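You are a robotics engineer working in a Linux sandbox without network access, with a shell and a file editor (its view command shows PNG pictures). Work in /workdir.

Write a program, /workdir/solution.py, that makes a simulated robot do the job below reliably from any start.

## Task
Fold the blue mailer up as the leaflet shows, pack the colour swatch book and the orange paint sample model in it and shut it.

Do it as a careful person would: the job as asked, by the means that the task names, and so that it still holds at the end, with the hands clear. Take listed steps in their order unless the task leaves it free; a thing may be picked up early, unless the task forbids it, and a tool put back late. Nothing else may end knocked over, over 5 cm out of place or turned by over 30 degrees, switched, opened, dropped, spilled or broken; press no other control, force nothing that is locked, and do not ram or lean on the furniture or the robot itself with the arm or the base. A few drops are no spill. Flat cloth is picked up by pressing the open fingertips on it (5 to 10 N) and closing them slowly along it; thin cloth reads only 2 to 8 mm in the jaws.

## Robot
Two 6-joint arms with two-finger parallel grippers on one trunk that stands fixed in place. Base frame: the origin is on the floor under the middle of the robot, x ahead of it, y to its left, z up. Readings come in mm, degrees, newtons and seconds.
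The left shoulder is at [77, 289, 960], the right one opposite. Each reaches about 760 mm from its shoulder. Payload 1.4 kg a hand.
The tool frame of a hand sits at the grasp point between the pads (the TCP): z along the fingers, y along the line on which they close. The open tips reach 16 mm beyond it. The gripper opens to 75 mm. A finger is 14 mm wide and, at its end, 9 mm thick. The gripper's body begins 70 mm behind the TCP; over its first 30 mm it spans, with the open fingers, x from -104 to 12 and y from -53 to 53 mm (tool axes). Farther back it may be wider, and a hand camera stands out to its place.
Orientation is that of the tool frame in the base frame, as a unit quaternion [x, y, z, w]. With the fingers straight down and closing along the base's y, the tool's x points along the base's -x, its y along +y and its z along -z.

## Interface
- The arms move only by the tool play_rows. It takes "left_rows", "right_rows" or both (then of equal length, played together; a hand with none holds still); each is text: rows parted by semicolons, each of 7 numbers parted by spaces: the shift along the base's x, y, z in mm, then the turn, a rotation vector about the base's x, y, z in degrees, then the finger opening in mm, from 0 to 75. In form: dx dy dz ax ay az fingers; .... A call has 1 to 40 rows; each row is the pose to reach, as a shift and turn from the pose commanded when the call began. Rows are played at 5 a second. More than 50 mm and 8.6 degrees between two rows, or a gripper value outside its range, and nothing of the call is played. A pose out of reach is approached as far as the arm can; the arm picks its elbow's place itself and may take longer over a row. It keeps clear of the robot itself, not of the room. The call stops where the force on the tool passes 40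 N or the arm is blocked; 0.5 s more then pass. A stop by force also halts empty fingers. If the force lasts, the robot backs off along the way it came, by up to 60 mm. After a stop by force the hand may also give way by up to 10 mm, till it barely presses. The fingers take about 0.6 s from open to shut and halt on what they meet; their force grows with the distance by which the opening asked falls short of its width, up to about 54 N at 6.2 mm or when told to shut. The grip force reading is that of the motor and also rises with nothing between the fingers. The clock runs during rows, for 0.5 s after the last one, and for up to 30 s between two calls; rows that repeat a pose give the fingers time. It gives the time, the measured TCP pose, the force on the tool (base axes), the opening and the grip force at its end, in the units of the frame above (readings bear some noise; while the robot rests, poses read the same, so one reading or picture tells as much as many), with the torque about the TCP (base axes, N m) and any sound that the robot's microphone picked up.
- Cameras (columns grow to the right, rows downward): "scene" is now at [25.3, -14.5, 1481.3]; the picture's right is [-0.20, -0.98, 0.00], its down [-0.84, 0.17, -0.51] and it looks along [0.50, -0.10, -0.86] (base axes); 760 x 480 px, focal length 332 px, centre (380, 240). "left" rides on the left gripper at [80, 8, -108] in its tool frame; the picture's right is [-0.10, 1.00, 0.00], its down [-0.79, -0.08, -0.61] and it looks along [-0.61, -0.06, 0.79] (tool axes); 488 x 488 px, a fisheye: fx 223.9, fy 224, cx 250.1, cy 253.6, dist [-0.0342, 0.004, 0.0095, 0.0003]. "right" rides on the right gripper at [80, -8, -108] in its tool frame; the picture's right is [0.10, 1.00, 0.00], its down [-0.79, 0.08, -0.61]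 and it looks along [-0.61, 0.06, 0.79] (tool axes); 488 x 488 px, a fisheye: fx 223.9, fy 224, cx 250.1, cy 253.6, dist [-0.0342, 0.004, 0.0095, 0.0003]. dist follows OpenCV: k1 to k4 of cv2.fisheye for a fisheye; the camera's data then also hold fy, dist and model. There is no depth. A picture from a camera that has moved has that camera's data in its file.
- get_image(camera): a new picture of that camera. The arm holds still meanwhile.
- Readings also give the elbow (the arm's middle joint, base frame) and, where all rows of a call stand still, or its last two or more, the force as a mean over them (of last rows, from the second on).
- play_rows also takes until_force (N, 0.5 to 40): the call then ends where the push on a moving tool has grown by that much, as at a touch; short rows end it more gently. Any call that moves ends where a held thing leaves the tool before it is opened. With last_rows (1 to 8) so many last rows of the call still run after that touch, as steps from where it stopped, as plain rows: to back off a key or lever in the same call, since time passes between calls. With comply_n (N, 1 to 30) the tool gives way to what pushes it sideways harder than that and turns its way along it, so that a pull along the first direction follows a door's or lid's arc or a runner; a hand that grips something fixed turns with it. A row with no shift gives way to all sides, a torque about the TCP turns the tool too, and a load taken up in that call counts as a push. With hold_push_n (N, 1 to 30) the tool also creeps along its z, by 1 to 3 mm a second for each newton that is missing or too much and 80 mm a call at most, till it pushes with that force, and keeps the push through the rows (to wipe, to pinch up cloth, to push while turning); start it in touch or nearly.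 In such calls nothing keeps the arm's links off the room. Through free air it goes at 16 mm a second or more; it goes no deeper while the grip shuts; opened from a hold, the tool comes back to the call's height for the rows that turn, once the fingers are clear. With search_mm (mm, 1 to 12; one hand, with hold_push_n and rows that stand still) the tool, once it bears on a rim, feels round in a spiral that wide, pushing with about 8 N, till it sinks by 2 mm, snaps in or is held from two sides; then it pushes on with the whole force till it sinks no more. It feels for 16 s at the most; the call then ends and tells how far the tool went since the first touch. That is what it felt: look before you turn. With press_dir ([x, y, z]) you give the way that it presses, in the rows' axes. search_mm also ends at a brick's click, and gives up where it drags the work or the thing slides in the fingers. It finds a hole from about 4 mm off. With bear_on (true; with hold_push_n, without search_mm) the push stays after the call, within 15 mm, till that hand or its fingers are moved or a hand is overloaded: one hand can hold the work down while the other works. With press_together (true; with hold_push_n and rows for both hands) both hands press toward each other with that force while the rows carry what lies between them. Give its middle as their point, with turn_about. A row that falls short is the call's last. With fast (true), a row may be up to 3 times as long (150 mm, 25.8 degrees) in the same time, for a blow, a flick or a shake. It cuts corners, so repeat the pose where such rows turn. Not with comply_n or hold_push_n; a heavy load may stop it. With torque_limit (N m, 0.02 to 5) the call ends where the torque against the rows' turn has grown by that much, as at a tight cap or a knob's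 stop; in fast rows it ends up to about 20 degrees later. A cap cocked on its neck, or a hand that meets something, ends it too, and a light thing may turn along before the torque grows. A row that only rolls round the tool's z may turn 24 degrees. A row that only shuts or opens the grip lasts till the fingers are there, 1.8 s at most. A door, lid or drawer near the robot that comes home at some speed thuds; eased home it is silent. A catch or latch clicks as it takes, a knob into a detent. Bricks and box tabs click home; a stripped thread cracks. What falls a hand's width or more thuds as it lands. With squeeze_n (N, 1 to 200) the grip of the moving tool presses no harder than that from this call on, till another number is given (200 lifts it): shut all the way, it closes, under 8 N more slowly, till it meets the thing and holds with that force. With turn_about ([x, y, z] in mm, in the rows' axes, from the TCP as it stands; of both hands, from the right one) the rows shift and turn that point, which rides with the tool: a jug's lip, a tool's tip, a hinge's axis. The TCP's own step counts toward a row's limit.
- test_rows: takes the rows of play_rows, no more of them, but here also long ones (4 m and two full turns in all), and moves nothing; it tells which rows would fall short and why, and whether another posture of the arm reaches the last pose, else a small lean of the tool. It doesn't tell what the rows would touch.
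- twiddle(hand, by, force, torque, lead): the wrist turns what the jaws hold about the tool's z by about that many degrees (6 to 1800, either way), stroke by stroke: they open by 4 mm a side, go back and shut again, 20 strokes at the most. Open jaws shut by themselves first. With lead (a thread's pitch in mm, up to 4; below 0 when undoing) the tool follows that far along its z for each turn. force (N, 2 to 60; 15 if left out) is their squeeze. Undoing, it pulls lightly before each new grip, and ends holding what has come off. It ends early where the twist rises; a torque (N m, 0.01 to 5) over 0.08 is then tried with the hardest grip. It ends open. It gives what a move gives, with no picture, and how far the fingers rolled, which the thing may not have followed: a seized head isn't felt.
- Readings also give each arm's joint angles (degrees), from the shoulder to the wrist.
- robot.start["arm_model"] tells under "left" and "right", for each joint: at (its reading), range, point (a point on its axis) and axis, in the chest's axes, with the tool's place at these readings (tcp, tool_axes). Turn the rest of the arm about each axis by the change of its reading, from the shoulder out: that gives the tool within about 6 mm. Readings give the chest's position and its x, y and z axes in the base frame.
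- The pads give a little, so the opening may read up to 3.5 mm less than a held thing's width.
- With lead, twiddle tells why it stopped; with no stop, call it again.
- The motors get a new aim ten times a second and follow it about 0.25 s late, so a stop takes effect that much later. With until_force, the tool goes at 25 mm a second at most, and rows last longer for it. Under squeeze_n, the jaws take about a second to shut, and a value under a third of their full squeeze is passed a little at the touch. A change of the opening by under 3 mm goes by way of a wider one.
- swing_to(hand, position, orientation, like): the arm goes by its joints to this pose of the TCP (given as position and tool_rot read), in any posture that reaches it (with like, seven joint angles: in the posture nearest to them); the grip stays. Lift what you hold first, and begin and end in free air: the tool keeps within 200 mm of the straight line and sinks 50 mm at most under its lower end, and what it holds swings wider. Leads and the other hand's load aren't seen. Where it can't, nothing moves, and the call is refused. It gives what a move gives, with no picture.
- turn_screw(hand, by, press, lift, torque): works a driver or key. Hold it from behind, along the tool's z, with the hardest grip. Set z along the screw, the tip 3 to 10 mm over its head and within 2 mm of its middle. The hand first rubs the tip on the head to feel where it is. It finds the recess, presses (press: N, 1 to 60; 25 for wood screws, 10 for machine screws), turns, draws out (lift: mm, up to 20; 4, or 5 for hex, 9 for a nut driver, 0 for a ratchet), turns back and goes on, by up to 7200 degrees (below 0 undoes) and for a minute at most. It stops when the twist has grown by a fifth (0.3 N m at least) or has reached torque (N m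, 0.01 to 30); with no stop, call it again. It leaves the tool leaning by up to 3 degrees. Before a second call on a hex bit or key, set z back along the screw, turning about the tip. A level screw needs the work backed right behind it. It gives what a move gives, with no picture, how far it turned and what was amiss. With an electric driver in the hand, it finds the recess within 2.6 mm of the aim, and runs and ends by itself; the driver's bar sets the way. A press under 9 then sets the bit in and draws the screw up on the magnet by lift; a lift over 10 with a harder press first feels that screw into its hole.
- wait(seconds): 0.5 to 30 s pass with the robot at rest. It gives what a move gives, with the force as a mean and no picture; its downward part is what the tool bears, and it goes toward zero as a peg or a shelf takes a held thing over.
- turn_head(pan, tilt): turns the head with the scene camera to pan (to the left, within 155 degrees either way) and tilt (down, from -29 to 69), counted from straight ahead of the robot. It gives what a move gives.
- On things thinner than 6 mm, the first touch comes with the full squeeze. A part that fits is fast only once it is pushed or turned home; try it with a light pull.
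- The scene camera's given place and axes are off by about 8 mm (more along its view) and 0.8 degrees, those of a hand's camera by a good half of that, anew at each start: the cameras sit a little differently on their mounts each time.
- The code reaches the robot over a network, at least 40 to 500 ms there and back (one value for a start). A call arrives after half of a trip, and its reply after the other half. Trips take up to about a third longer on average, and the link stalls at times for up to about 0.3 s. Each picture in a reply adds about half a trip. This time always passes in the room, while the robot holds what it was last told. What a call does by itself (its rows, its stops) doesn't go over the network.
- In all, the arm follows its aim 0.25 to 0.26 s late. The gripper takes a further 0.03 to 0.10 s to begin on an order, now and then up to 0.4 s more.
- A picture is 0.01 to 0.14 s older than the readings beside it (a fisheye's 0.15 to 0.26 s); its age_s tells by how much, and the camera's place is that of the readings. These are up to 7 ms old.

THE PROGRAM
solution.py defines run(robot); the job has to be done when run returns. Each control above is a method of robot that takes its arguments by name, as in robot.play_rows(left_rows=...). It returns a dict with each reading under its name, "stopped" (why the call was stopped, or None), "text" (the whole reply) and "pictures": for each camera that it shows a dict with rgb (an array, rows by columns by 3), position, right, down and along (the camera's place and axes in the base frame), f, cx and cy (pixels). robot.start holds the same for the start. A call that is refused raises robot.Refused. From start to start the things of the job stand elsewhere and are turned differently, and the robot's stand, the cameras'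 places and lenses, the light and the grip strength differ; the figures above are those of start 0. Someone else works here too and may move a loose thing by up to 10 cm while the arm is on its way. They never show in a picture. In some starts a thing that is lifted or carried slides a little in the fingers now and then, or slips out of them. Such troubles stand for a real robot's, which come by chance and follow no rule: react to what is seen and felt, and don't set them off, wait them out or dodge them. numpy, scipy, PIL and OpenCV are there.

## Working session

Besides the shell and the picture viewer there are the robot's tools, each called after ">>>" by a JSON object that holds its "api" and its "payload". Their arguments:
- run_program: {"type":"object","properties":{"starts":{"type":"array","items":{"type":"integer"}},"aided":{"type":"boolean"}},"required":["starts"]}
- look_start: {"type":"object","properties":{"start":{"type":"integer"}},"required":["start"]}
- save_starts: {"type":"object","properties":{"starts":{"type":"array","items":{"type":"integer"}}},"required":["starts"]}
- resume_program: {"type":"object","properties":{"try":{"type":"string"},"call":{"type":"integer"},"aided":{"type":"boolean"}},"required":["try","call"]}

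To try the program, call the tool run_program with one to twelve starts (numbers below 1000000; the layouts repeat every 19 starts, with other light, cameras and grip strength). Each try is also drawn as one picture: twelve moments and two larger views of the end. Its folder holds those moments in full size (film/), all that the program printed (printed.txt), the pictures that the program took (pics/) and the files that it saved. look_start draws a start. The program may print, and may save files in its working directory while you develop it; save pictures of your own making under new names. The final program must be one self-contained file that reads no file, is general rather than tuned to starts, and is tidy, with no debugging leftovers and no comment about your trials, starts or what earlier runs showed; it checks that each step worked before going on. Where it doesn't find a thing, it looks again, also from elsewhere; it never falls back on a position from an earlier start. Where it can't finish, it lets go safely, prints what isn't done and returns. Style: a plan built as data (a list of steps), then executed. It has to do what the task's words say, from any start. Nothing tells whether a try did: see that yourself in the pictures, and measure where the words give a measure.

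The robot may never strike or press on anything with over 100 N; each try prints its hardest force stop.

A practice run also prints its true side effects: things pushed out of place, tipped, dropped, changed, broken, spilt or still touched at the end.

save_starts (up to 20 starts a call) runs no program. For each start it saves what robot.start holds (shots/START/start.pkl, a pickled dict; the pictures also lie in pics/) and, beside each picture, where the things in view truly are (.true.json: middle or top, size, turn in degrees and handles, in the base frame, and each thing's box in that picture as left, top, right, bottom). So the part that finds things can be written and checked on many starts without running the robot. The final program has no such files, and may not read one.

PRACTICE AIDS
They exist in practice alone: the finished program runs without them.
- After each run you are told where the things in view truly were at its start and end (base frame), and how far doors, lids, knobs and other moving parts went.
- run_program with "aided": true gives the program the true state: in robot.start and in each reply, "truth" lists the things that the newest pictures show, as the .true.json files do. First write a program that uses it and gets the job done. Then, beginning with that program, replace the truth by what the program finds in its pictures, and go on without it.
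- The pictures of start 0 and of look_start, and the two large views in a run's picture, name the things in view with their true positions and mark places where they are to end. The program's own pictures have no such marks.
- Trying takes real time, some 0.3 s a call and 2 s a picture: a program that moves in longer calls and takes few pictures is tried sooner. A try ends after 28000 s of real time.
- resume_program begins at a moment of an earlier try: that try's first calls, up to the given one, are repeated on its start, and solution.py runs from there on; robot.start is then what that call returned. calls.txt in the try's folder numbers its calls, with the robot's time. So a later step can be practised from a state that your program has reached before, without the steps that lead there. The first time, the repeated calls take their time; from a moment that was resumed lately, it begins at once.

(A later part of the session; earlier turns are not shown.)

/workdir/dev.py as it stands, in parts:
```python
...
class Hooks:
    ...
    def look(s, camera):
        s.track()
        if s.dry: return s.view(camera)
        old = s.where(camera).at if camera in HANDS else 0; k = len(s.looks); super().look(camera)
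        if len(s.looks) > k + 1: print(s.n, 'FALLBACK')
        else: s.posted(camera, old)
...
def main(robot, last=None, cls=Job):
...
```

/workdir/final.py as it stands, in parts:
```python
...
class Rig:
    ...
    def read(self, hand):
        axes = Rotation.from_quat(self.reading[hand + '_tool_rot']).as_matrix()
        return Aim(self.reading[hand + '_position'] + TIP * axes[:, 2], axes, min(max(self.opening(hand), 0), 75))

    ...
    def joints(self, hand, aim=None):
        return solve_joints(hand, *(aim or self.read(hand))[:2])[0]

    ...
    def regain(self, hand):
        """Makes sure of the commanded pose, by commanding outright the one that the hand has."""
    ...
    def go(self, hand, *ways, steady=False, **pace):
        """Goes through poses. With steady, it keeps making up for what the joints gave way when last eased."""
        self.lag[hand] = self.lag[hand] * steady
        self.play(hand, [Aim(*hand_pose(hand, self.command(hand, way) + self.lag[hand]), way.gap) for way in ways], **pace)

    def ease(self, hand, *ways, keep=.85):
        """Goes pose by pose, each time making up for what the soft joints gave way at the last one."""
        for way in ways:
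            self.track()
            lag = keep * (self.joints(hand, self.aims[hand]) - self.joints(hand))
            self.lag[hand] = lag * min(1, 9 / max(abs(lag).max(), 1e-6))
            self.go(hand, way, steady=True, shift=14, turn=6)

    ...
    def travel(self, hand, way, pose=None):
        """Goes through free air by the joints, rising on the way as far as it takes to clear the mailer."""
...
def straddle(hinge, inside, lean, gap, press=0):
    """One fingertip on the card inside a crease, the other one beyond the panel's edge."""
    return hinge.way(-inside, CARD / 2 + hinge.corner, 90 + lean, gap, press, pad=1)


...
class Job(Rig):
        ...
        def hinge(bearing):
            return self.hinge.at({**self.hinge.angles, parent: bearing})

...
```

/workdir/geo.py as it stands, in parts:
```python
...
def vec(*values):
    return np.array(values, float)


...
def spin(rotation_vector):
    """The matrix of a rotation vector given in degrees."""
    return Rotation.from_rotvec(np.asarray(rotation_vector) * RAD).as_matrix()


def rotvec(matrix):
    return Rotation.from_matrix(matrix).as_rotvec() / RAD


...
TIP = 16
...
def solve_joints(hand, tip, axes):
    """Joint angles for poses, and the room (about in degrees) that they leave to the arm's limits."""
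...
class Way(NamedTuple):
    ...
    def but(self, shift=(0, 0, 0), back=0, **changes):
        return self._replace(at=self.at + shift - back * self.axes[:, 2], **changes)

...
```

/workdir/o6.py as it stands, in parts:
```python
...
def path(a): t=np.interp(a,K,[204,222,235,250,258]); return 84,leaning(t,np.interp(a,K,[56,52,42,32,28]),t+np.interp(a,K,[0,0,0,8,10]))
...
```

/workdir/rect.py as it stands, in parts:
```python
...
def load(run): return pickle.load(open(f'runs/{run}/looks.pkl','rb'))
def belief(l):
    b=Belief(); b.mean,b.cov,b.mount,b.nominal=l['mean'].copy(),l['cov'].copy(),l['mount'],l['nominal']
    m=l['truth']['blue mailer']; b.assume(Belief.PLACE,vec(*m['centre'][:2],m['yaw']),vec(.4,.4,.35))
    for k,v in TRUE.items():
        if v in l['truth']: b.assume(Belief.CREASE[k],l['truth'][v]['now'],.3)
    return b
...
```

```bash
cd /workdir; ls runs/047_start182 runs/047_start182/pics | head -60; cat runs/047_start182/calls.txt | awk '{printf "%s:%s:%s ", $1,$2,substr($4,1,4)}'; echo; grep -v "play_rows$\|get_image$\|wait$\|swing_to$\|turn_head$" runs/047_start177/calls.txt | head
```

```text
runs/047_start182:
calls.txt
film
film.png
pics
printed.txt
solution.py

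runs/047_start182/pics:
000_left.json
000_left.png
000_right.json
000_right.png
000_scene.json
000_scene.png
005_scene.json
005_scene.png
007_scene.json
007_scene.png
009_scene.json
009_scene.png
011_right.json
011_right.png
015_left.json
015_left.png
018_scene.json
018_scene.png
021_right.json
021_right.png
031_scene.json
031_scene.png
034_left.json
034_left.png
044_scene.json
044_scene.png
047_right.json
047_right.png
066_scene.json
066_scene.png
067_scene.json
067_scene.png
069_right.json
069_right.png
089_scene.json
089_scene.png
090_scene.json
090_scene.png
092_right.json
092_right.png
107_right.json
107_right.png
110_right.json
110_right.png
128_scene.json
128_scene.png
129_scene.json
129_scene.png
131_right.json
131_right.png
149_scene.json
1:2.4:play 2:5.0:play 3:6.3:turn 4:6.6:get_ 5:8.5:turn 6:8.7:get_ 7:10.2:turn 8:10.4:get_ 9:14.9:play 10:15.1:get_ 11:19.4:play 12:22.9:play 13:23.1:get_ 14:26.8:play 15:27.1:get_ 16:44.4:play 17:44.7:get_ 18:45.9:play 19:47.0:play 20:48.0:play 21:51.8:play 22:54.0:play 23:59.9:play 24:61.1:turn 25:61.4:get_ 26:76.3:play 27:76.6:get_ 28:77.8:play 29:78.9:play 30:79.9:play 31:83.7:play 32:85.8:play 33:90.1:play 34:91.3:turn 35:91.6:get_ 36:97.5:play 37:97.8:get_ 38:99.0:play 39:100.0:play 40:101.2:play 41:104.7:play 42:105.9:play 43:106.9:play 44:107.8:play 45:112.0:play 46:113.9:play 47:114.9:swin 48:115.8:swin 49:117.2:play 50:118.6:play 51:123.6:play 52:124.9:turn 53:125.1:get_ 54:127.1:get_ 55:133.0:play 56:133.3:get_ 57:134.5:play 58:135.7:play 59:136.6:play 60:140.2:play 61:141.4:play 62:142.3:play 63:143.3:play 64:147.5:play 65:149.3:play 66:150.3:swin 67:151.3:swin 68:152.7:play 69:154.0:play 70:159.3:play 71:160.5:turn 72:160.8:get_ 73:162.8:get_ 74:168.8:play 75:169.1:get_ 76:170.4:play 77:171.5:play 78:172.6:play 79:176.1:play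 80:177.3:play 81:178.3:play 82:179.2:play 83:183.4:play 84:184.8:play 85:188.7:play 86:191.1:play 87:192.2:play 88:192.5:get_ 89:194.4:play 90:194.7:get_ 91:195.9:play 92:197.2:play 93:198.3:play 94:201.8:play 95:203.0:play 96:204.0:play 97:205.0:play 98:209.2:play 99:211.0:play 100:212.0:swin 101:213.0:swin 102:214.3:play 103:215.7:play 104:220.9:play 105:222.2:turn 106:222.5:get_ 107:224.5:get_ 108:230.6:play 109:230.8:get_ 110:232.0:play 111:233.2:play 112:234.2:play 113:237.7:play 114:238.9:play 115:239.9:play 116:240.9:play 117:245.0:play 118:247.2:play 119:248.2:swin 120:249.2:swin 121:250.5:play 122:251.9:play 123:257.1:play 124:258.4:turn 125:258.6:get_ 126:260.6:get_ 127:266.8:play 128:267.1:get_ 129:268.2:play 130:269.7:play 131:270.7:play 132:271.6:play 133:275.8:play 134:278.1:play 135:279.1:swin 136:280.0:swin 137:281.4:play 138:282.8:play 139:288.2:play 
```

View /workdir/runs/047_start182/film.png

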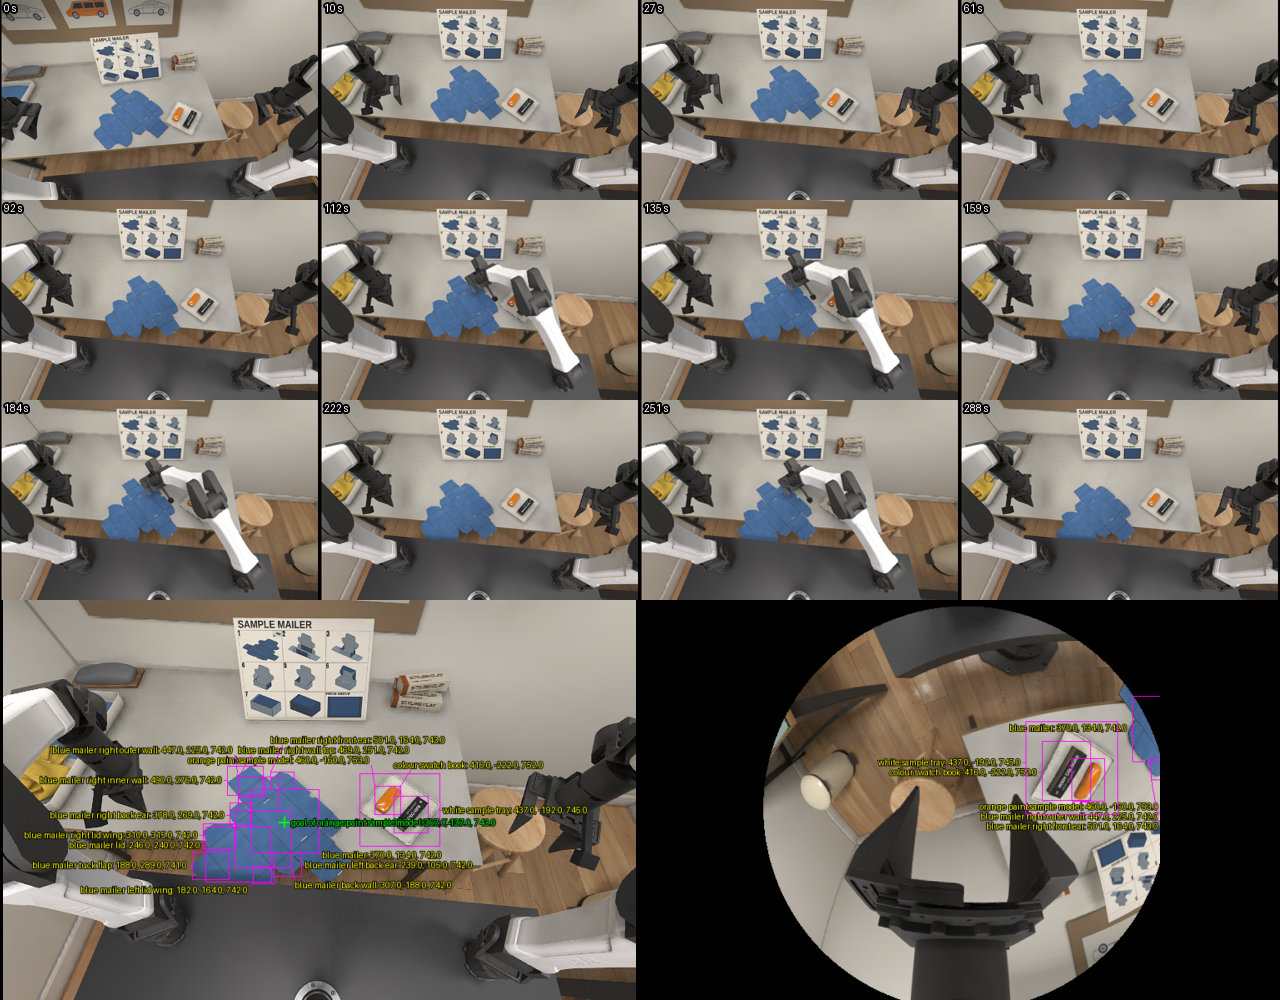

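```bash
cd /workdir; export OMP_NUM_THREADS=1 OPENBLAS_NUM_THREADS=1; cat > blk.py <<'E'
import pickle,glob,sys
from dev import *
res=[]
for f in sorted(glob.glob('runs/04[0-6]_start*/log.pkl')+glob.glob('runs/03[5-9]_start*/log.pkl')):
    L=pickle.load(open(f,'rb')); cmd={}; prev=None
    for n,(c,k,r) in enumerate(L,1):
        if 'left_position' not in r: continue
        meas={h:(vec(*r[h+'_position']),Rotation.from_quat(r[h+'_tool_rot']).as_matrix()) for h in HANDS}
        if not cmd: cmd=dict(meas); prev=meas; continue
        if c=='swing_to': cmd[k['hand']]=(vec(*k['position']),Rotation.from_quat(k['orientation']).as_matrix())
        if c=='play_rows':
            for h in HANDS:
                if h+'_rows' not in k: continue
                rows=np.array([x.split() for x in k[h+'_rows'].split(';')],float); st=r.get('stopped') or ''
                short=next((r[key] for key in r if 'out of reach' in key),None)
                i=int(st.split('row ')[1].split()[0])-1 if st and 'row ' in st else len(rows)-1; i=min(i,len(rows)-1)
                p=cmd[h][0]+rows[i,:3]; ax=spin(rows[i,3:6])@cmd[h][1]
                q=solve_joints(h,p+TIP*ax[:,2],ax)[0]; qm=solve_joints(h,meas[h][0]+TIP*meas[h][1][:,2],meas[h][1])[0]
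                res.append((f[5:-8],n,h,'blocked' in st,st[:60],np.linalg.norm(p-meas[h][0]),np.linalg.norm(rotvec(ax@meas[h][1].T)),q-qm,i+1,len(rows),r[h+'_force']))
                cmd[h]=(p,ax)
                if short: cmd[h]=meas[h]
            if r.get('stopped'): cmd=dict(meas)
print(len(res))
for x in res:
    if x[3] or 'force' in x[4]: print('STOP',x[0],x[1],x[2],'%.0f mm %.0f deg'%x[5:7],x[7],x[8:10],x[10],x[4][20:])
ok=[x for x in res if not x[4]]
for key,name in ((lambda x:x[5],'mm'),(lambda x:x[6],'deg'),(lambda x:abs(x[7]).max(),'joint')):
    print(name)
    for x in sorted(ok,key=key)[-10:]: print('  ',x[0],x[1],x[2],'%.0f mm %.0f deg'%x[5:7],x[7],x[8:10],x[10])
E
timeout 550 python3 blk.py 2>&1 | tail -70
```

```text
38513
STOP 036_start27 197 left 45 mm 7 deg [ 2.6  9.  -4.5 -4.6 -6.3  4.1] (5, 7) [0.5, 0.5, -0.6] ft hand): the force on the tool passed i
STOP 036_start29 37 left 24 mm 3 deg [-0.9  2.3 -4.9  1.9 -2.7  0.7] (2, 2) [-2.8, -0.1, 2.8] ft hand): the force on the tool passed i
STOP 037_start24 354 right 117 mm 22 deg [-6.6  0.2 -1.4 -3.5 15.8  2.7] (25, 25) [-1.9, -0.9, 1.0] ight hand): the arm was blocked; the com
STOP 037_start26 154 right 39 mm 7 deg [-0.6  4.   1.2  1.1 -2.6 -0.1] (6, 6) [0.0, 0.8, 0.3] ght hand): the force on the tool passed 
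STOP 037_start26 515 left 108 mm 20 deg [ 1.7  9.3  3.5  3.2 15.3 -6.1] (2, 2) [-0.6, 0.3, 3.2] ft hand): the force on the tool passed i
STOP 037_start33 109 left 20 mm 4 deg [-1.8  2.6 -1.6 -3.  -3.9 -1.6] (1, 4) [0.6, -0.5, 1.1] ft hand): the force on the tool passed i
STOP 038_start36 18 left 63 mm 10 deg [1.9 2.3 3.3 4.4 1.9 0.1] (2, 6) [2.1, -1.2, -1.3] ft hand): the force on the tool passed i
STOP 039_start57 31 left 26 mm 7 deg [ 0.7  0.2  2.5 -2.5  7.4  0.9] (2, 8) [1.2, 0.0, -1.0] ft hand): the force on the tool passed i
STOP 039_start58 18 left 121 mm 23 deg [ 0.5  4.4  3.4 15.8 -3.5  2.1] (15, 15) [0.9, 0.6, 2.0] eft hand): the arm was blocked (hand on 
STOP 039_start58 34 left 135 mm 26 deg [ 0.9  6.   4.  15.1 -6.4  2. ] (15, 15) [0.6, 0.3, -0.2] eft hand): the arm was blocked; the comm
STOP 039_start58 47 left 142 mm 27 deg [ 0.9  6.2  4.  16.6 -6.7  2.4] (15, 15) [1.9, 0.2, 1.4] eft hand): the arm was blocked; the comm
STOP 039_start65 452 left 83 mm 11 deg [  7.2   6.6 -13.8  -5.1   3.4   3.6] (4, 9) [0.7, -0.3, -1.1] ft hand): the force on the tool passed i
STOP 040_start96 56 left 105 mm 18 deg [0.3 6.6 3.4 7.8 3.6 0.2] (3, 3) [-1.4, 1.7, 4.9] ft hand): the arm was blocked (hand on s
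STOP 041_start103 42 left 77 mm 17 deg [ -1.1   3.1   3.6   4.8 -13.3   1.8] (1, 8) [-2.5, 1.1, 3.8] ft hand): the force on the tool passed i
STOP 041_start95 490 right 104 mm 17 deg [ 0.1  6.7  2.7  7.6  0.5 -0.2] (5, 5) [-0.2, 0.0, -0.6] ght hand): the arm was blocked (forearm 
STOP 041_start96 28 left 125 mm 24 deg [ 0.5  4.9  3.8 14.8 -4.8  2.3] (15, 15) [-0.6, 0.3, 1.1] eft hand): the arm was blocked (hand on 
STOP 041_start96 41 left 140 mm 27 deg [ 0.8  5.4  4.2 17.1 -7.1  2.8] (15, 15) [0.5, 1.2, 1.5] eft hand): the arm was blocked; the comm
STOP 042_start109 61 left 37 mm 6 deg [-0.6  2.7  0.3 -6.6 -0.  -3.5] (3, 9) [0.5, -0.3, 1.5] ft hand): the force on the tool passed i
STOP 042_start97 33 left 108 mm 18 deg [-7.2  6.2 -4.8 -3.1 13.4 -7.8] (14, 17) [-0.4, 0.1, 0.3] eft hand): the force on the tool passed 
STOP 042_start97 68 left 110 mm 19 deg [-6.9  5.9 -4.2 -3.8 14.1 -7.5] (15, 18) [-3.2, 0.7, 3.4] eft hand): the force on the tool passed 
STOP 042_start97 83 left 109 mm 19 deg [-6.6  6.3 -4.5 -3.8 14.6 -7.1] (15, 17) [0.2, -0.3, 2.4] eft hand): the force on the tool passed 
STOP 043_start115 29 left 116 mm 22 deg [ 0.1  4.9  3.1 14.4 -4.   1.5] (15, 15) [0.8, 1.5, -0.1] eft hand): the arm was blocked (hand on 
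STOP 043_start115 45 left 119 mm 23 deg [-0.3  4.8  3.1 15.  -3.8  2.1] (15, 15) [0.1, 0.2, 0.3] eft hand): the arm was blocked (hand on 
STOP 043_start120 29 left 16 mm 1 deg [-1.6  2.1 -3.4  1.4 -0.4 -1.1] (3, 5) [1.6, 0.2, 0.8] ft hand): the force on the tool passed i
STOP 043_start132 49 left 20 mm 1 deg [-2.6  1.4 -1.9  1.3  0.2 -2.9] (2, 4) [0.5, -0.1, 1.2] ft hand): the force on the tool passed i
mm
   043_start125 59 right 135 mm 22 deg [-1.   7.6  4.5  9.6  0.6 -1.5] (17, 17) [-2.1, 2.1, 20.2]
   041_start106 49 right 135 mm 21 deg [-1.3  7.8  4.6  8.7  1.1 -1.6] (17, 17) [-2.2, 3.6, 22.3]
   043_start116 384 right 144 mm 1 deg [ -0.6  32.9 -55.1  21.9   0.2   0.1] (24, 24) [-0.9, -1.3, 1.0]
   043_start116 387 right 312 mm 31 deg [-46.9   9.1 -14.7   7.3  -5.5 -77.6] (18, 18) [-0.5, -0.6, -0.5]
   040_start109 510 left 548 mm 82 deg [ 72.3  80.6 -68.3 -41.9  -2.6  -4. ] (24, 24) [-0.9, 0.4, 0.7]
   040_start109 444 left 548 mm 82 deg [ 72.3  80.2 -68.4 -41.7  -2.7  -3.8] (24, 24) [0.5, 0.2, 0.7]
   040_start109 466 left 549 mm 82 deg [ 72.8  80.  -68.6 -41.2  -2.6  -3.7] (24, 24) [1.2, 1.3, 0.4]
   040_start109 420 left 549 mm 82 deg [ 72.7  80.  -68.6 -41.4  -2.5  -3.7] (24, 24) [1.8, 1.3, 1.2]
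   040_start109 488 left 551 mm 82 deg [ 73.2  80.3 -68.3 -41.8  -2.6  -2.9] (24, 24) [0.1, -0.9, 0.1]
   037_start61 314 right 586 mm 131 deg [-97.3 -34.   22.2  40.7  10.4  29.5] (28, 28) [1.7, 2.0, 0.3]
deg
   042_start109 32 left 106 mm 25 deg [ -3.1   3.6  -0.9 -18.2  15.1  -6.1] (18, 18) [-17.2, -2.7, 18.0]
   041_start109 42 left 109 mm 25 deg [ -3.4   4.1  -1.6 -16.8  16.4  -6. ] (18, 18) [-16.8, -3.7, 18.9]
   043_start116 387 right 312 mm 31 deg [-46.9   9.1 -14.7   7.3  -5.5 -77.6] (18, 18) [-0.5, -0.6, -0.5]
   040_start108 109 left 98 mm 67 deg [ -1.4  16.  -15.8   0.3  -0.3  65.9] (33, 33) [-1.3, -0.2, -0.3]
   040_start109 488 left 551 mm 82 deg [ 73.2  80.3 -68.3 -41.8  -2.6  -2.9] (24, 24) [0.1, -0.9, 0.1]
   040_start109 444 left 548 mm 82 deg [ 72.3  80.2 -68.4 -41.7  -2.7  -3.8] (24, 24) [0.5, 0.2, 0.7]
   040_start109 510 left 548 mm 82 deg [ 72.3  80.6 -68.3 -41.9  -2.6  -4. ] (24, 24) [-0.9, 0.4, 0.7]
   040_start109 466 left 549 mm 82 deg [ 72.8  80.  -68.6 -41.2  -2.6  -3.7] (24, 24) [1.2, 1.3, 0.4]
   040_start109 420 left 549 mm 82 deg [ 72.7  80.  -68.6 -41.4  -2.5  -3.7] (24, 24) [1.8, 1.3, 1.2]
   037_start61 314 right 586 mm 131 deg [-97.3 -34.   22.2  40.7  10.4  29.5] (28, 28) [1.7, 2.0, 0.3]
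joint
   036_start26 49 left 73 mm 0 deg [-11.3 -45.2  -2.3  51.2  -8.2  -8.7] (3, 3) [0.4, 0.0, -1.0]
   043_start116 384 right 144 mm 1 deg [ -0.6  32.9 -55.1  21.9   0.2   0.1] (24, 24) [-0.9, -1.3, 1.0]
   040_start108 109 left 98 mm 67 deg [ -1.4  16.  -15.8   0.3  -0.3  65.9] (33, 33) [-1.3, -0.2, -0.3]
   043_start116 387 right 312 mm 31 deg [-46.9   9.1 -14.7   7.3  -5.5 -77.6] (18, 18) [-0.5, -0.6, -0.5]
   040_start109 420 left 549 mm 82 deg [ 72.7  80.  -68.6 -41.4  -2.5  -3.7] (24, 24) [1.8, 1.3, 1.2]
   040_start109 466 left 549 mm 82 deg [ 72.8  80.  -68.6 -41.2  -2.6  -3.7] (24, 24) [1.2, 1.3, 0.4]
   040_start109 444 left 548 mm 82 deg [ 72.3  80.2 -68.4 -41.7  -2.7  -3.8] (24, 24) [0.5, 0.2, 0.7]
   040_start109 488 left 551 mm 82 deg [ 73.2  80.3 -68.3 -41.8  -2.6  -2.9] (24, 24) [0.1, -0.9, 0.1]
   040_start109 510 left 548 mm 82 deg [ 72.3  80.6 -68.3 -41.9  -2.6  -4. ] (24, 24) [-0.9, 0.4, 0.7]
   037_start61 314 right 586 mm 131 deg [-97.3 -34.   22.2  40.7  10.4  29.5] (28, 28) [1.7, 2.0, 0.3]
```

```bash
cd /workdir; export OMP_NUM_THREADS=1 OPENBLAS_NUM_THREADS=1; cat >> blk.py <<'E'
pickle.dump(res,open('v/blk.pkl','wb'))
E
timeout 550 python3 blk.py >/dev/null 2>&1; cat > blk2.py <<'E'
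import pickle,numpy as np
np.set_printoptions(precision=1,suppress=True)
res=pickle.load(open('v/blk.pkl','rb'))
for i,x in enumerate(res):
    if 92<x[5]<140 and x[9]<=8 and x[10][2]>8 or x[3]: print(x[0],x[1],x[2],'B' if x[3] else '.','%.0f mm %.0f deg'%x[5:7],x[7],x[8:10],x[10],'prev %.0f'%res[i-1][5], 'next %.0f %s'%(res[i+1][5],res[i+1][3]))
E
python3 blk2.py | tail -50
```

```text
042_start109 341 right . 119 mm 18 deg [-0.1  8.   3.9  6.3 -3.  -0.1] (3, 3) [-0.2, 0.1, 20.0] prev 117 next 5 False
042_start109 344 right . 120 mm 18 deg [-0.3  8.6  3.6  5.9 -3.3 -0.1] (3, 3) [-1.3, 0.1, 23.0] prev 120 next 5 False
042_start110 330 left . 93 mm 17 deg [ 0.1  4.8  3.3  8.4 -1.  -0.6] (3, 3) [-1.0, -0.4, 14.0] prev 94 next 4 False
042_start110 333 left . 102 mm 18 deg [ 0.1  6.   3.6  8.1 -1.6  0.2] (3, 3) [1.5, -1.1, 18.0] prev 103 next 5 False
042_start113 321 right . 107 mm 18 deg [-0.2  6.6  2.9  8.7 -1.7 -0.8] (3, 3) [0.8, 2.3, 17.3] prev 107 next 4 False
042_start95 308 right . 104 mm 17 deg [-0.1  6.5  4.   6.8 -1.7 -0.1] (3, 3) [0.5, 0.9, 19.6] prev 104 next 7 False
042_start98 360 right . 115 mm 18 deg [-0.1  7.7  3.5  6.8 -2.8 -0.3] (3, 3) [0.0, 1.1, 19.3] prev 115 next 8 False
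042_start98 363 right . 102 mm 18 deg [ 0.   6.2  2.9  8.1 -1.9 -0.5] (3, 3) [2.0, 4.3, 14.4] prev 102 next 5 False
042_start99 332 right . 101 mm 16 deg [-0.3  6.3  4.1  5.9 -3.1  0. ] (3, 3) [-0.4, -0.7, 21.6] prev 101 next 6 False
043_start115 29 left B 116 mm 22 deg [ 0.1  4.9  3.1 14.4 -4.   1.5] (15, 15) [0.8, 1.5, -0.1] prev 92 next 6 False
043_start115 44 left . 93 mm 16 deg [0.  5.2 3.7 6.7 3.1 0.4] (3, 3) [3.9, 1.8, 15.1] prev 81 next 119 True
043_start115 45 left B 119 mm 23 deg [-0.3  4.8  3.1 15.  -3.8  2.1] (15, 15) [0.1, 0.2, 0.3] prev 93 next 6 False
043_start115 60 left . 94 mm 16 deg [-0.3  5.9  3.3  6.6  2.   0.9] (3, 3) [1.3, 0.8, 17.0] prev 81 next 125 False
043_start115 372 right . 119 mm 18 deg [-0.2  7.5  4.5  6.2 -2.9 -0.2] (3, 3) [-0.7, -0.1, 18.4] prev 120 next 5 False
043_start115 375 right . 102 mm 17 deg [-0.1  6.   3.1  7.9 -1.7 -1. ] (3, 3) [2.6, 4.3, 15.0] prev 102 next 8 False
043_start117 340 right . 102 mm 17 deg [-0.1  6.2  3.5  6.8 -1.6 -0.9] (3, 3) [1.8, 2.0, 15.9] prev 102 next 6 False
043_start120 331 right . 108 mm 18 deg [ 0.   6.6  4.1  6.9 -2.2 -0.2] (3, 3) [0.6, 2.9, 18.6] prev 107 next 8 False
043_start120 334 right . 110 mm 18 deg [-0.1  7.   3.9  6.9 -2.3  0.1] (3, 3) [0.0, 0.1, 18.6] prev 110 next 2 False
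043_start122 28 left . 95 mm 17 deg [0.1 5.3 3.2 8.6 0.5 0. ] (3, 3) [0.2, 1.1, 18.0] prev 93 next 73 False
043_start122 43 left . 98 mm 17 deg [0.  5.2 3.5 8.6 0.8 0.2] (3, 3) [0.9, 1.9, 18.6] prev 96 next 77 False
043_start122 58 left . 98 mm 17 deg [-0.   5.7  3.4  8.3  0.1  0.4] (3, 3) [-0.9, 1.3, 19.9] prev 96 next 3 False
043_start122 71 left . 98 mm 17 deg [ 0.6  5.2  3.5  8.8  1.5 -0. ] (3, 3) [1.2, 1.3, 15.7] prev 95 next 89 False
043_start122 90 left . 103 mm 18 deg [0.1 6.  3.8 8.1 0.1 0.1] (3, 3) [-1.9, 0.4, 23.7] prev 100 next 4 False
043_start122 101 left . 107 mm 18 deg [-0.1  6.4  3.8  8.3  0.4  0.2] (3, 3) [-1.9, 0.8, 23.5] prev 108 next 87 False
043_start122 388 right . 115 mm 18 deg [-0.2  7.1  4.1  7.1 -1.9 -0.4] (3, 3) [-1.0, 1.6, 20.6] prev 115 next 5 False
043_start125 48 right . 124 mm 20 deg [-0.2  7.2  4.2  8.3 -1.5  0.3] (3, 3) [-1.3, -1.9, 19.4] prev 131 next 108 False
043_start125 60 right . 129 mm 20 deg [-0.3  7.4  4.7  7.9 -2.1  0.5] (3, 3) [-1.3, -1.2, 20.0] prev 135 next 114 False
043_start125 339 right . 109 mm 18 deg [ 0.   6.6  4.   7.3 -1.9 -0.1] (3, 3) [-0.3, -0.4, 18.8] prev 109 next 4 False
043_start129 393 right . 101 mm 18 deg [-0.2  5.3  3.3  8.8 -1.2 -0.9] (3, 3) [2.3, 3.7, 14.1] prev 102 next 5 False
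043_start130 341 right . 114 mm 18 deg [-0.1  7.1  4.6  6.4 -2.5 -0. ] (3, 3) [-1.3, -0.4, 21.0] prev 114 next 4 False
046_start135 392 right . 105 mm 17 deg [-0.1  6.5  3.7  6.6 -2.2 -0.5] (3, 3) [-0.8, -0.4, 18.6] prev 105 next 8 False
046_start135 395 right . 104 mm 17 deg [-0.2  6.5  3.5  6.7 -2.2 -0.3] (3, 3) [1.2, 2.0, 19.2] prev 104 next 10 False
046_start135 398 right . 105 mm 17 deg [-0.1  6.5  3.8  6.3 -2.2 -0.6] (3, 3) [-0.8, 1.2, 19.2] prev 105 next 5 False
046_start140 331 right . 110 mm 18 deg [-0.2  6.8  4.1  6.3 -2.9 -0.5] (3, 3) [0.5, 0.2, 18.2] prev 110 next 7 False
046_start140 334 right . 109 mm 17 deg [-0.1  6.7  4.1  6.  -2.5 -0.3] (3, 3) [0.3, 1.6, 18.4] prev 109 next 6 False
046_start140 337 right . 108 mm 17 deg [-0.2  6.8  4.   6.  -2.6 -0.2] (3, 3) [-0.5, 0.6, 18.9] prev 108 next 4 False
046_start141 28 left . 97 mm 17 deg [0.3 5.4 3.4 8.4 0.5 0.2] (3, 3) [-0.9, 0.8, 18.5] prev 94 next 85 False
046_start141 40 left . 101 mm 18 deg [ 0.2  6.1  3.5  8.  -0.2  0.6] (3, 3) [-0.8, -0.1, 21.5] prev 100 next 92 False
046_start141 321 right . 107 mm 18 deg [ 0.   6.3  3.8  7.4 -1.9 -0.5] (3, 3) [1.2, 1.1, 16.5] prev 107 next 8 False
046_start143 319 right . 113 mm 18 deg [-0.1  7.3  4.2  6.5 -2.1 -0.1] (3, 3) [0.4, 2.2, 21.9] prev 113 next 3 False
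046_start143 322 right . 117 mm 19 deg [-0.1  7.4  4.6  6.5 -2.2 -0.1] (3, 3) [0.9, 0.1, 20.5] prev 117 next 6 False
046_start143 325 right . 115 mm 19 deg [-0.1  7.2  4.3  7.2 -2.2 -0. ] (3, 3) [1.6, -0.5, 19.5] prev 115 next 3 False
046_start146 348 right . 108 mm 18 deg [-0.6  7.2  3.   7.  -3.3 -0.8] (3, 3) [-2.0, -1.2, 19.5] prev 108 next 8 False
046_start147 336 right . 107 mm 18 deg [-0.1  6.5  3.3  7.6 -2.  -0.9] (3, 3) [0.8, 1.4, 15.8] prev 107 next 6 False
046_start150 28 left . 106 mm 18 deg [-0.   6.1  4.1  7.1  2.2  0.4] (3, 3) [-0.8, 0.4, 18.6] prev 98 next 124 False
046_start150 40 left . 111 mm 18 deg [-0.2  6.6  4.6  6.4  1.6  0.6] (3, 3) [-0.5, 0.2, 20.0] prev 103 next 129 False
046_start150 323 right . 98 mm 17 deg [-0.1  5.8  3.9  7.2 -2.1 -0.6] (3, 3) [0.0, 0.3, 19.8] prev 98 next 4 False
046_start150 326 right . 93 mm 16 deg [-0.3  5.6  3.6  6.9 -2.2 -0.7] (3, 3) [-0.1, 0.6, 19.0] prev 94 next 5 False
046_start152 310 right . 110 mm 18 deg [-0.1  6.3  4.5  7.1 -1.5 -0.5] (3, 3) [0.9, 1.7, 19.1] prev 109 next 3 False
046_start158 310 right . 101 mm 18 deg [-0.   5.1  3.4  9.3 -1.4 -0.6] (3, 3) [3.5, 3.8, 13.7] prev 101 next 7 False
```

```bash
cd /workdir; export OMP_NUM_THREADS=1 OPENBLAS_NUM_THREADS=1; cat > blk3.py <<'E'
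import pickle,glob,sys
from dev import *
out=[]
for f in sorted(glob.glob('runs/04[0-6]_start*/log.pkl')+glob.glob('runs/039_start*/log.pkl')):
    L=pickle.load(open(f,'rb')); cmd={}
    for n,(c,k,r) in enumerate(L,1):
        if 'left_position' not in r: continue
        meas={h:(vec(*r[h+'_position']),Rotation.from_quat(r[h+'_tool_rot']).as_matrix()) for h in HANDS}
        if not cmd: cmd=dict(meas); prev=meas; pr=r; continue
        if c=='swing_to': cmd[k['hand']]=(vec(*k['position']),Rotation.from_quat(k['orientation']).as_matrix())
        if c=='play_rows':
            for h in HANDS:
                if h+'_rows' not in k: continue
                rows=np.array([x.split() for x in k[h+'_rows'].split(';')],float); st=r.get('stopped') or ''
                short=next((r[key] for key in r if 'out of reach' in key),None)
                p=cmd[h][0]+rows[-1,:3]; ax=spin(rows[-1,3:6])@cmd[h][1]
                if not st or 'blocked' in st:
                    out.append(dict(run=f[5:-8],n=n,B='blocked' in st,st=st,e0=cmd[h][0]-prev[h][0],e1=p-meas[h][0],c=rows[-1,:3],turn=rows[-1,3:6],m=meas[h][0]-prev[h][0],F0=vec(*pr[h+'_force']),F1=vec(*r[h+'_force']),rows=len(rows),dt=r['t']-pr['t'],a0=np.linalg.norm(rotvec(cmd[h][1]@prev[h][1].T)),a1=np.linalg.norm(rotvec(ax@meas[h][1].T)),text=r['text']))
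                cmd[h]=(p,ax)
                if short: cmd[h]=meas[h]
            if r.get('stopped'): cmd=dict(meas)
        prev=meas; pr=r
pickle.dump(out,open('v/blk3.pkl','wb'))
E
timeout 550 python3 blk3.py; cat > blk4.py <<'E'
import pickle,numpy as np
np.set_printoptions(precision=0,suppress=True); N=np.linalg.norm
out=pickle.load(open('v/blk3.pkl','rb'))
def show(x): print(x['run'],x['n'],'B' if x['B'] else '.',x['rows'],'dt%.1f'%x['dt'],'e0',x['e0'],'e1',x['e1'],'c',x['c'],'m',x['m'],'F',x['F0'],x['F1'],'a %.0f %.0f'%(x['a0'],x['a1']))
for x in out:
    if x['B']: show(x)
print([x for x in out if x['B']][3]['text'][:600])
ok=[x for x in out if not x['B'] and N(x['e1'])<150]
print('3 rows, largest change'); [show(x) for x in sorted([x for x in ok if x['rows']==3 and N(x['e0'])>60 and N(x['e1'])>60],key=lambda x:N(x['e1']-x['e0']))[-8:]]
print('any, largest growth'); [show(x) for x in sorted([x for x in ok if N(x['e0'])>60],key=lambda x:N(x['e1'])-N(x['e0']))[-10:]]
print('any, largest growth'); [show(x) for x in sorted([x for x in ok],key=lambda x:N(x['e1'])-N(x['e0']))[-6:]]
E
python3 blk4.py
```

```text
039_start58 18 B 15 dt4.1 e0 [-76.  -8. -52.] e1 [-100.    3.  -68.] c [-39. -22.  -5.] m [-15. -33.  12.] F [ 2.  2. 16.] [1. 1. 2.] a 16 23
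039_start58 34 B 15 dt4.1 e0 [-76.  -3. -53.] e1 [-105.   -8.  -84.] c [-34. -22.  -4.] m [ -4. -16.  27.] F [ 4.  2. 18.] [ 1.  0. -0.] a 16 26
039_start58 47 B 15 dt4.1 e0 [-78.  -6. -57.] e1 [-111.   -7.  -88.] c [-38. -24.  -3.] m [ -5. -23.  28.] F [ 1. -0. 20.] [2. 0. 1.] a 17 27
040_start96 56 B 3 dt1.9 e0 [-61.  10. -55.] e1 [-84.  -6. -62.] c [-16. -15.  -1.] m [7. 0. 6.] F [-2. -2. 21.] [-1.  2.  5.] a 13 18
041_start95 490 B 5 dt2.2 e0 [-11. -17. -31.] e1 [-36. -53. -81.] c [-14. -20. -55.] m [12. 17. -5.] F [-0. -0.  1.] [-0.  0. -1.] a 6 17
041_start96 28 B 15 dt4.5 e0 [-75.  -2. -53.] e1 [-100.   -1.  -74.] c [-38. -24.  -3.] m [-12. -24.  18.] F [ 1.  1. 18.] [-1.  0.  1.] a 16 24
041_start96 41 B 15 dt4.1 e0 [-78.  -6. -57.] e1 [-111.   -6.  -85.] c [-39. -23.  -2.] m [ -6. -24.  26.] F [-0.  0. 19.] [0. 1. 2.] a 16 27
043_start115 29 B 15 dt4.1 e0 [-74.  -5. -54.] e1 [-94.   4. -69.] c [-38. -25.  -3.] m [-19. -34.  12.] F [ 2. -0. 14.] [ 1.  2. -0.] a 16 22
043_start115 45 B 15 dt4.4 e0 [-77.  -3. -53.] e1 [-96.   7. -69.] c [-34. -23.  -5.] m [-14. -33.  12.] F [ 4.  2. 15.] [0. 0. 0.] a 16 23
t: 76.9
left_position: [500.9, 341.1, 764.4]
left_tool_rot: [0.244, 0.929, -0.076, 0.269]
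left_force: [-1.4, 1.7, 4.9]
left_mean force: [0.05, 0.2, 18.01]
left_torque: [-0.21, 0.09, 0.01]
left_opening: 52.6
left_finger_force: 6.9
left_joint angles: [-9.7, 38.7, 0.0, 107.8, 7.7, 69.7, -34.5]
left_elbow: [244.7, 330.1, 1165.6]
right_position: [278.5, -401.5, 946.1]
right_tool_rot: [0.205, 0.979, -0.002, 0.015]
right_force: [0.3, -0.3, 0.1]
right_mean force: [-0.05, 0.15, -0.14]
right_torque: [0.0, 0.03, -0.02]
right_opening: 74.9
right_finger_force: 0.0
right_joint angles: [-24.8, 1.8, 0.0, 110.
3 rows, largest change
040_start96 73 . 3 dt1.2 e0 [-62.  11. -57.] e1 [-78.  -4. -58.] c [-16. -15.  -1.] m [ 0. -0. -0.] F [-4. -5. 22.] [-1.  2. 21.] a 13 16
043_start115 60 . 3 dt1.2 e0 [-60.   9. -53.] e1 [-76.  -6. -54.] c [-16. -16.  -1.] m [ 0. -0. -0.] F [-2. -3. 19.] [ 1.  1. 17.] a 13 16
039_start58 46 . 3 dt1.2 e0 [-62.  10. -56.] e1 [-78.  -6. -57.] c [-16. -15.  -1.] m [-0.  1. -0.] F [-3. -4. 22.] [ 1. -0. 20.] a 13 17
040_start101 106 . 3 dt1.5 e0 [-66.  23. -40.] e1 [-43.  22. -40.] c [24. -0.  2.] m [2. 0. 1.] F [ 5. -0. 23.] [-2. -1. 23.] a 14 9
039_start63 29 . 3 dt1.6 e0 [-65.  27. -40.] e1 [-41.  27. -39.] c [25. -1.  2.] m [ 1. -1.  1.] F [ 4.  3. 23.] [-1. -0. 22.] a 14 9
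043_start120 61 . 3 dt1.5 e0 [-66.  22. -39.] e1 [-42.  22. -38.] c [25. -1.  2.] m [-0. -0.  0.] F [ 5.  2. 23.] [-2.  1. 23.] a 14 9
039_start69 29 . 3 dt1.4 e0 [-77.   5. -36.] e1 [-50.  10. -36.] c [28.  5.  1.] m [1. 1. 1.] F [ 6.  2. 21.] [-1. -1. 22.] a 16 11
041_start107 39 . 3 dt1.5 e0 [-77.   6. -37.] e1 [-48.  12. -37.] c [28.  5.  1.] m [ 0. -1.  1.] F [ 5.  2. 21.] [-2. -1. 21.] a 15 10
any, largest growth
046_start150 41 . 15 dt3.7 e0 [-83.  28. -69.] e1 [-93.  27. -85.] c [-25. -18.  -0.] m [-15. -16.  17.] F [-0.  0. 20.] [ 3.  3. 20.] a 18 23
046_start150 29 . 15 dt3.7 e0 [-80.  27. -63.] e1 [-90.  26. -81.] c [-24. -17.  -1.] m [-14. -16.  17.] F [-1.  0. 19.] [ 1.  2. 20.] a 18 22
039_start74 30 . 15 dt3.6 e0 [-84.  28. -70.] e1 [-94.  27. -86.] c [-24. -17.  -0.] m [-14. -17.  16.] F [-2.  1. 21.] [ 0.  2. 22.] a 19 23
043_start120 62 . 14 dt3.9 e0 [-42.  22. -38.] e1 [ 44.   3. -65.] c [106. -10. -19.] m [20.  8.  8.] F [-2.  1. 23.] [-2. -0. 20.] a 9 12
039_start74 18 . 15 dt3.6 e0 [-82.  25. -65.] e1 [-92.  25. -83.] c [-26. -16.  -1.] m [-16. -17.  17.] F [-3.  0. 19.] [ 2.  3. 18.] a 18 23
041_start110 234 . 4 dt1.7 e0 [-14. -85.  26.] e1 [  -4. -103.   39.] c [  2. -43.   2.] m [ -8. -24. -12.] F [-3. 19.  0.] [-2. 19. -2.] a 16 21
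041_start110 286 . 12 dt3.3 e0 [ -6.  44. -64.] e1 [-60.  55. -68.] c [-44.  24. -33.] m [ 11.  14. -29.] F [-14.   1.  28.] [-4. -1. 22.] a 9 17
040_start96 43 . 15 dt3.6 e0 [-75.  -4. -52.] e1 [-97.  -4. -75.] c [-35. -22.  -4.] m [-13. -22.  18.] F [ 2.  1. 16.] [ 0.  2. 20.] a 16 24
043_start115 61 . 15 dt3.6 e0 [-76.  -6. -54.] e1 [-100.   -8.  -75.] c [-38. -25.  -4.] m [-14. -23.  17.] F [ 1.  1. 17.] [ 3.  4. 18.] a 16 24
040_start96 74 . 15 dt3.6 e0 [-78.  -4. -58.] e1 [-104.   -5.  -78.] c [-39. -24.  -3.] m [-13. -23.  17.] F [-1.  2. 21.] [ 3.  2. 19.] a 16 25
any, largest growth
041_start106 37 . 17 dt4.1 e0 [2. 1. 2.] e1 [-74. -69. -80.] c [-83. -74. -91.] m [-7. -5. -9.] F [ 3.  2. -2.] [-1.  1. 20.] a 0 22
040_start103 349 . 22 dt4.1 e0 [-1.  1.  3.] e1 [118.  60.   0.] c [-151.  323.   89.] m [-270.  265.   92.] F [ 3. -3.  0.] [1. 0. 1.] a 0 4
043_start125 47 . 17 dt4.2 e0 [ 1.  0. -0.] e1 [-72. -74. -80.] c [-80. -79. -90.] m [ -7.  -5. -10.] F [-1. -1. -0.] [-1.  2. 19.] a 0 22
041_start106 49 . 17 dt4.1 e0 [ 3. -0. -2.] e1 [-74. -73. -87.] c [-83. -77. -94.] m [ -7.  -4. -10.] F [ 0. -0. -0.] [-2.  4. 22.] a 0 21
043_start125 59 . 17 dt4.2 e0 [-0. -0. -2.] e1 [-74. -75. -85.] c [-81. -81. -93.] m [ -8.  -6. -10.] F [-2. -2.  1.] [-2.  2. 20.] a 0 22
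043_start116 384 . 24 dt4.7 e0 [ 3. -0.  6.] e1 [ 54. 134.   0.] c [-206.  307.   -8.] m [-257.  173.   -3.] F [ 4.  1. -1.] [-1. -1.  1.] a 1 1
```

```bash
cd /workdir; cat driver.py; cat > solution.py <<'E'
import sys; sys.path.insert(0,'/workdir')
from dev import *
class Exp(Job):
    def lift_edge(self, hand, hinge, touch, first):
        def pose(lean, gap, press=0): return straddle(hinge, 8, lean, gap, press)
        def centre(lean, width, press, gap=75):
            way = pose(lean, width, press); return way._replace(at=way.tip, pad=0, gap=gap)
        start = pose(-2, 75)
        print('place', self.belief.place, hand, hinge.along, hinge.slant, hinge.flip)
        self.travel(hand, start.but(55 * Z)); self.look(hand)
        def tell(tag):
            r=self.reading; print('  ',tag,'e',self.aims[hand].tcp-self.read(hand).tcp,'q',self.joints(hand,self.aims[hand])-self.joints(hand),'F',r[hand+'_force'],r.get(hand+'_mean force'))
        V={'old':[[start.but(press=2),*[pose(first,75,20)]*2],[centre(first,69,20)]*3],
           'centre':[[start.but(press=2),*[centre(first,75,20)]*2],[centre(first,69,20)]*3],
           'static':[[start.but(press=2),*[pose(first,75,20)]*2],[pose(first,75,20)]*3,[pose(first,75,20)]*8],
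           'old16':[[start.but(press=2),*[pose(first,75,16)]*2],[centre(first,69,16)]*3],
           'old24':[[start.but(press=2),*[pose(first,75,24)]*2],[centre(first,69,24)]*3],
           'centre24':[[start.but(press=2),*[centre(first,75,24)]*2],[centre(first,69,24)]*3],
           'creep':[[start.but(press=2),*[pose(first,75,20)]*2],[pose(first,75,21)]*3,[pose(first,75,23)]*3,[pose(first,75,26)]*3],
           'old again':[[start.but(press=2),*[pose(first,75,20)]*2],[centre(first,69,20)]*3]}
        for name,calls in V.items():
            print(name)
            self.regain(hand); self.go(hand, start.but(22 * Z)); self.ease(hand, start.but(12*Z), start.but(6 * Z), start.but(3 * Z))
            try:
                for k,ways in enumerate(calls):
                    self.go(hand,*ways,steady=True,**({'shift':10} if k==0 else {})); tell(k)
                self.go(hand,start.but(press=2),steady=True,shift=20)
            except Trouble as e: print('   TROUBLE',k,str(e)[:70],self.reading.get(hand+'_mean force'))
        raise KeyboardInterrupt
def run(robot): main(robot,'front wall',Exp)
E
```

```text
import sys; sys.path.insert(0,'/workdir')
from dev import *
def run(robot): main(robot,os.environ.get('LAST'))
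```

>>> {"api": "run_program", "payload": {"starts": [182], "aided": true}}

```text
start 182: the program ran to its end; ended at 196 s after 97 calls; force stops 0; side effects: sample box is still touched; picture: runs/048_start182/film.png
truly, at the start (base frame, mm): blue mailer middle [512.0, 85.0, 741.0], turned 43.0 degrees; colour swatch book middle [416.0, -222.0, 752.0], turned 142.0 degrees; blue mailer inside top [509.0, 88.0, 743.0], turned 43.0 degrees; orange paint sample model middle [460.0, -160.0, 753.0], turned 147.0 degrees; blue mailer tuck flap middle [350.0, 261.0, 741.0], turned to -0.0 degrees (shut 90.0, open 0.0); blue mailer right lid wing middle [475.0, 272.0, 741.0], turned to 0.0 degrees (shut 90.0, open 0.0); blue mailer lid middle [402.0, 205.0, 741.0], turned to -0.0 degrees (shut 90.0, open 0.0); white sample tray middle [437.0, -192.0, 745.0], turned 144.0 degrees; blue mailer left lid wing middle [329.0, 138.0, 741.0], turned to 0.0 degrees (shut 90.0, open 0.0); blue mailer right back ear middle [536.0, 217.0, 741.0], turned to 0.0 degrees (shut 90.0, open 0.0); blue mailer back wall middle [456.0, 146.0, 741.0], turned to -0.0 degrees (shut 90.0, open 0.0)
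truly, at the end (base frame, mm): blue mailer middle [395.0, 93.0, 741.0], turned 25.0 degrees; colour swatch book middle [416.0, -222.0, 752.0], turned 142.0 degrees; blue mailer inside top [394.0, 96.0, 743.0], turned 25.0 degrees; orange paint sample model middle [460.0, -160.0, 753.0], turned 147.0 degrees; blue mailer front wall middle [430.0, 19.0, 742.0], turned to 0.0 degrees (shut 90.0, open 0.0); blue mailer right front ear middle [527.0, 66.0, 742.0], turned to 0.1 degrees (shut 90.0, open 0.0); blue mailer right outer wall middle [503.0, 144.0, 742.0], turned to 0.0 degrees (shut 90.0, open 0.0); blue mailer right wall top middle [533.0, 158.0, 742.0], turned to 0.0 degrees (shut 90.0, open 0.0); blue mailer left front ear middle [333.0, -26.0, 742.0], turned to 0.0 degrees (shut 90.0, open 0.0); blue mailer right inner wall middle [563.0, 172.0, 742.0], turned to 0.0 degrees (shut 90.0, open 0.0); blue mailer back wall middle [360.0, 167.0, 742.0], turned to -0.0 degrees (shut 90.0, open 0.0); blue mailer right back ear middle [458.0, 211.0, 742.0], turned to 0.0 degrees (shut 90.0, open 0.0); blue mailer tuck flap middle [293.0, 309.0, 742.0], turned to -0.0 degrees (shut 90.0, open 0.0); white sample tray middle [437.0, -192.0, 745.0], turned 144.0 degrees; blue mailer lid middle [326.0, 239.0, 742.0], turned to 0.0 degrees (shut 90.0, open 0.0); blue mailer right lid wing middle [415.0, 282.0, 742.0], turned to 0.0 degrees (shut 90.0, open 0.0)
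truly, parts that move: blue mailer tuck flap turns from 90 (shut) to 0 (open) degrees: -0 at the start, -0 to -0 on the way, -0 at the end; blue mailer right lid wing turns from 90 (shut) to 0 (open) degrees: 0 at the start, 0 to 0 on the way, 0 at the end; blue mailer lid turns from 90 (shut) to 0 (open) degrees: -0 at the start, -0 to -0 on the way, 0 at the end; blue mailer left lid wing turns from 90 (shut) to 0 (open) degrees: 0 at the start, 0 to 0 on the way, 0 at the end; blue mailer right back ear turns from 90 (shut) to 0 (open) degrees: 0 at the start, 0 to 0 on the way, 0 at the end; blue mailer back wall turns from 90 (shut) to 0 (open) degrees: -0 at the start, -0 to 0.1 on the way, -0 at the end; blue mailer left back ear turns from 90 (shut) to 0 (open) degrees: 0 at the start, 0 to 0 on the way, 0 at the end; blue mailer left inner wall turns from 90 (shut) to 0 (open) degrees: -0 at the start, -0 to -0 on the way, 0 at the end
```

```bash
cd /workdir; cat runs/048_start182/log.txt | cut -c1-200
```

```text
11 look right 0.98 [-11 -3 -3]
15 -- survey err[1 -1 y0] | 
16 == survey err[2 -2 y0] |  at 512 85 43 site 282 734 432 -198
23 pushed [464. 129.  45.] r[26 -70 4] F[2 -4 4] op0 err[0 42 y2] | 
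27 found err[1 -2 y-0] |  at 476 118 43 site 282 734 432 -198
33 pushed [393.  89.  26.] l[30 -77 3] F[3 -2 4] op0 err[-75 34 y-18] | 
37 found err[2 -1 y-0] |  at 395 91 25 site 282 734 432 -198
place [393.1  91.3  25.3] right 55 -30 1
old
   0 e [-72.4 -76.2 -84.2] q [-0.5  7.7  4.3  9.9  1.6 -1.9] F [-1.5, 1.4, 22.0] None
   1 e [-75.8 -62.2 -84.6] q [-0.1  7.6  4.3  8.6 -1.3  0.4] F [-2.0, 0.0, 21.5] [-1.42, -0.72, 22.16]
centre
   0 e [-76.9 -66.3 -86.6] q [-0.5  7.7  4.5  8.9 -1.4  0. ] F [-2.6, 0.5, 21.4] None
   1 e [-77.6 -64.2 -86.6] q [-0.2  7.8  4.2  9.  -1.4  0.3] F [-1.9, -0.1, 21.6] [-1.63, -0.26, 21.22]
static
   0 e [-72.9 -78.1 -85.2] q [-0.6  7.8  4.5  9.9  1.7 -1.8] F [-2.3, 0.6, 20.9] None
   1 e [-72.9 -78.1 -85.1] q [-0.6  7.7  4.5  9.9  1.7 -1.8] F [-2.6, 0.6, 20.9] [-1.93, 0.44, 21.32]
   2 e [-72.8 -78.1 -85.1] q [-0.7  7.8  4.4  9.9  1.7 -1.8] F [-2.2, 0.4, 21.7] [-2.1, 0.67, 21.19]
old16
   0 e [-58.  -62.3 -74.1] q [-0.6  6.5  3.5  7.9  1.1 -1.3] F [-1.6, 0.4, 17.3] None
   1 e [-60.9 -50.6 -73.7] q [-0.2  6.5  3.2  7.3 -1.2  0.6] F [-1.7, 0.2, 18.1] [-1.04, -0.7, 17.87]
old24
73 STOP stopped in row 20 (right hand): the arm was blocked (hand on something outs
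   TROUBLE 0 stopped in row 20 (right hand): the arm was blocked (hand on something None
centre24
79 STOP stopped in row 19 (right hand): the arm was blocked (hand on something outs
   TROUBLE 0 stopped in row 19 (right hand): the arm was blocked (hand on something None
creep
   0 e [-72.7 -78.7 -85.7] q [-0.6  7.8  4.4  9.9  1.9 -1.9] F [-0.9, 2.3, 19.9] None
   1 e [-76.1 -82.7 -88. ] q [-0.7  8.2  4.4 10.6  1.8 -1.9] F [-2.0, 1.0, 21.8] [-1.95, 1.08, 22.11]
87 STOP stopped in row 3 (right hand): the arm was blocked (hand on something outsi
   TROUBLE 2 stopped in row 3 (right hand): the arm was blocked (hand on something  [-1.87, 1.19, 23.9]
old again
   0 e [-70.7 -77.6 -84.6] q [-0.7  7.7  4.4  9.6  1.7 -1.9] F [-1.7, 1.4, 19.7] None
   1 e [-74.8 -64.6 -85.6] q [-0.4  7.7  4.1  8.9 -1.3  0.3] F [-1.8, -1.1, 21.9] [-1.31, -1.62, 21.72]
FAILED KeyboardInterrupt() ['whole:122', 'carry_out:55', 'action:116', 'fold_front:388', 'take:319', 'lift_edge:29']
95 END err[1 1 y-0] |  col[-114 -294 11 y117 t0] ora[-48 -257 12 y122 t0]
t 192.3 {}
marks survey:1 front wall:17
```

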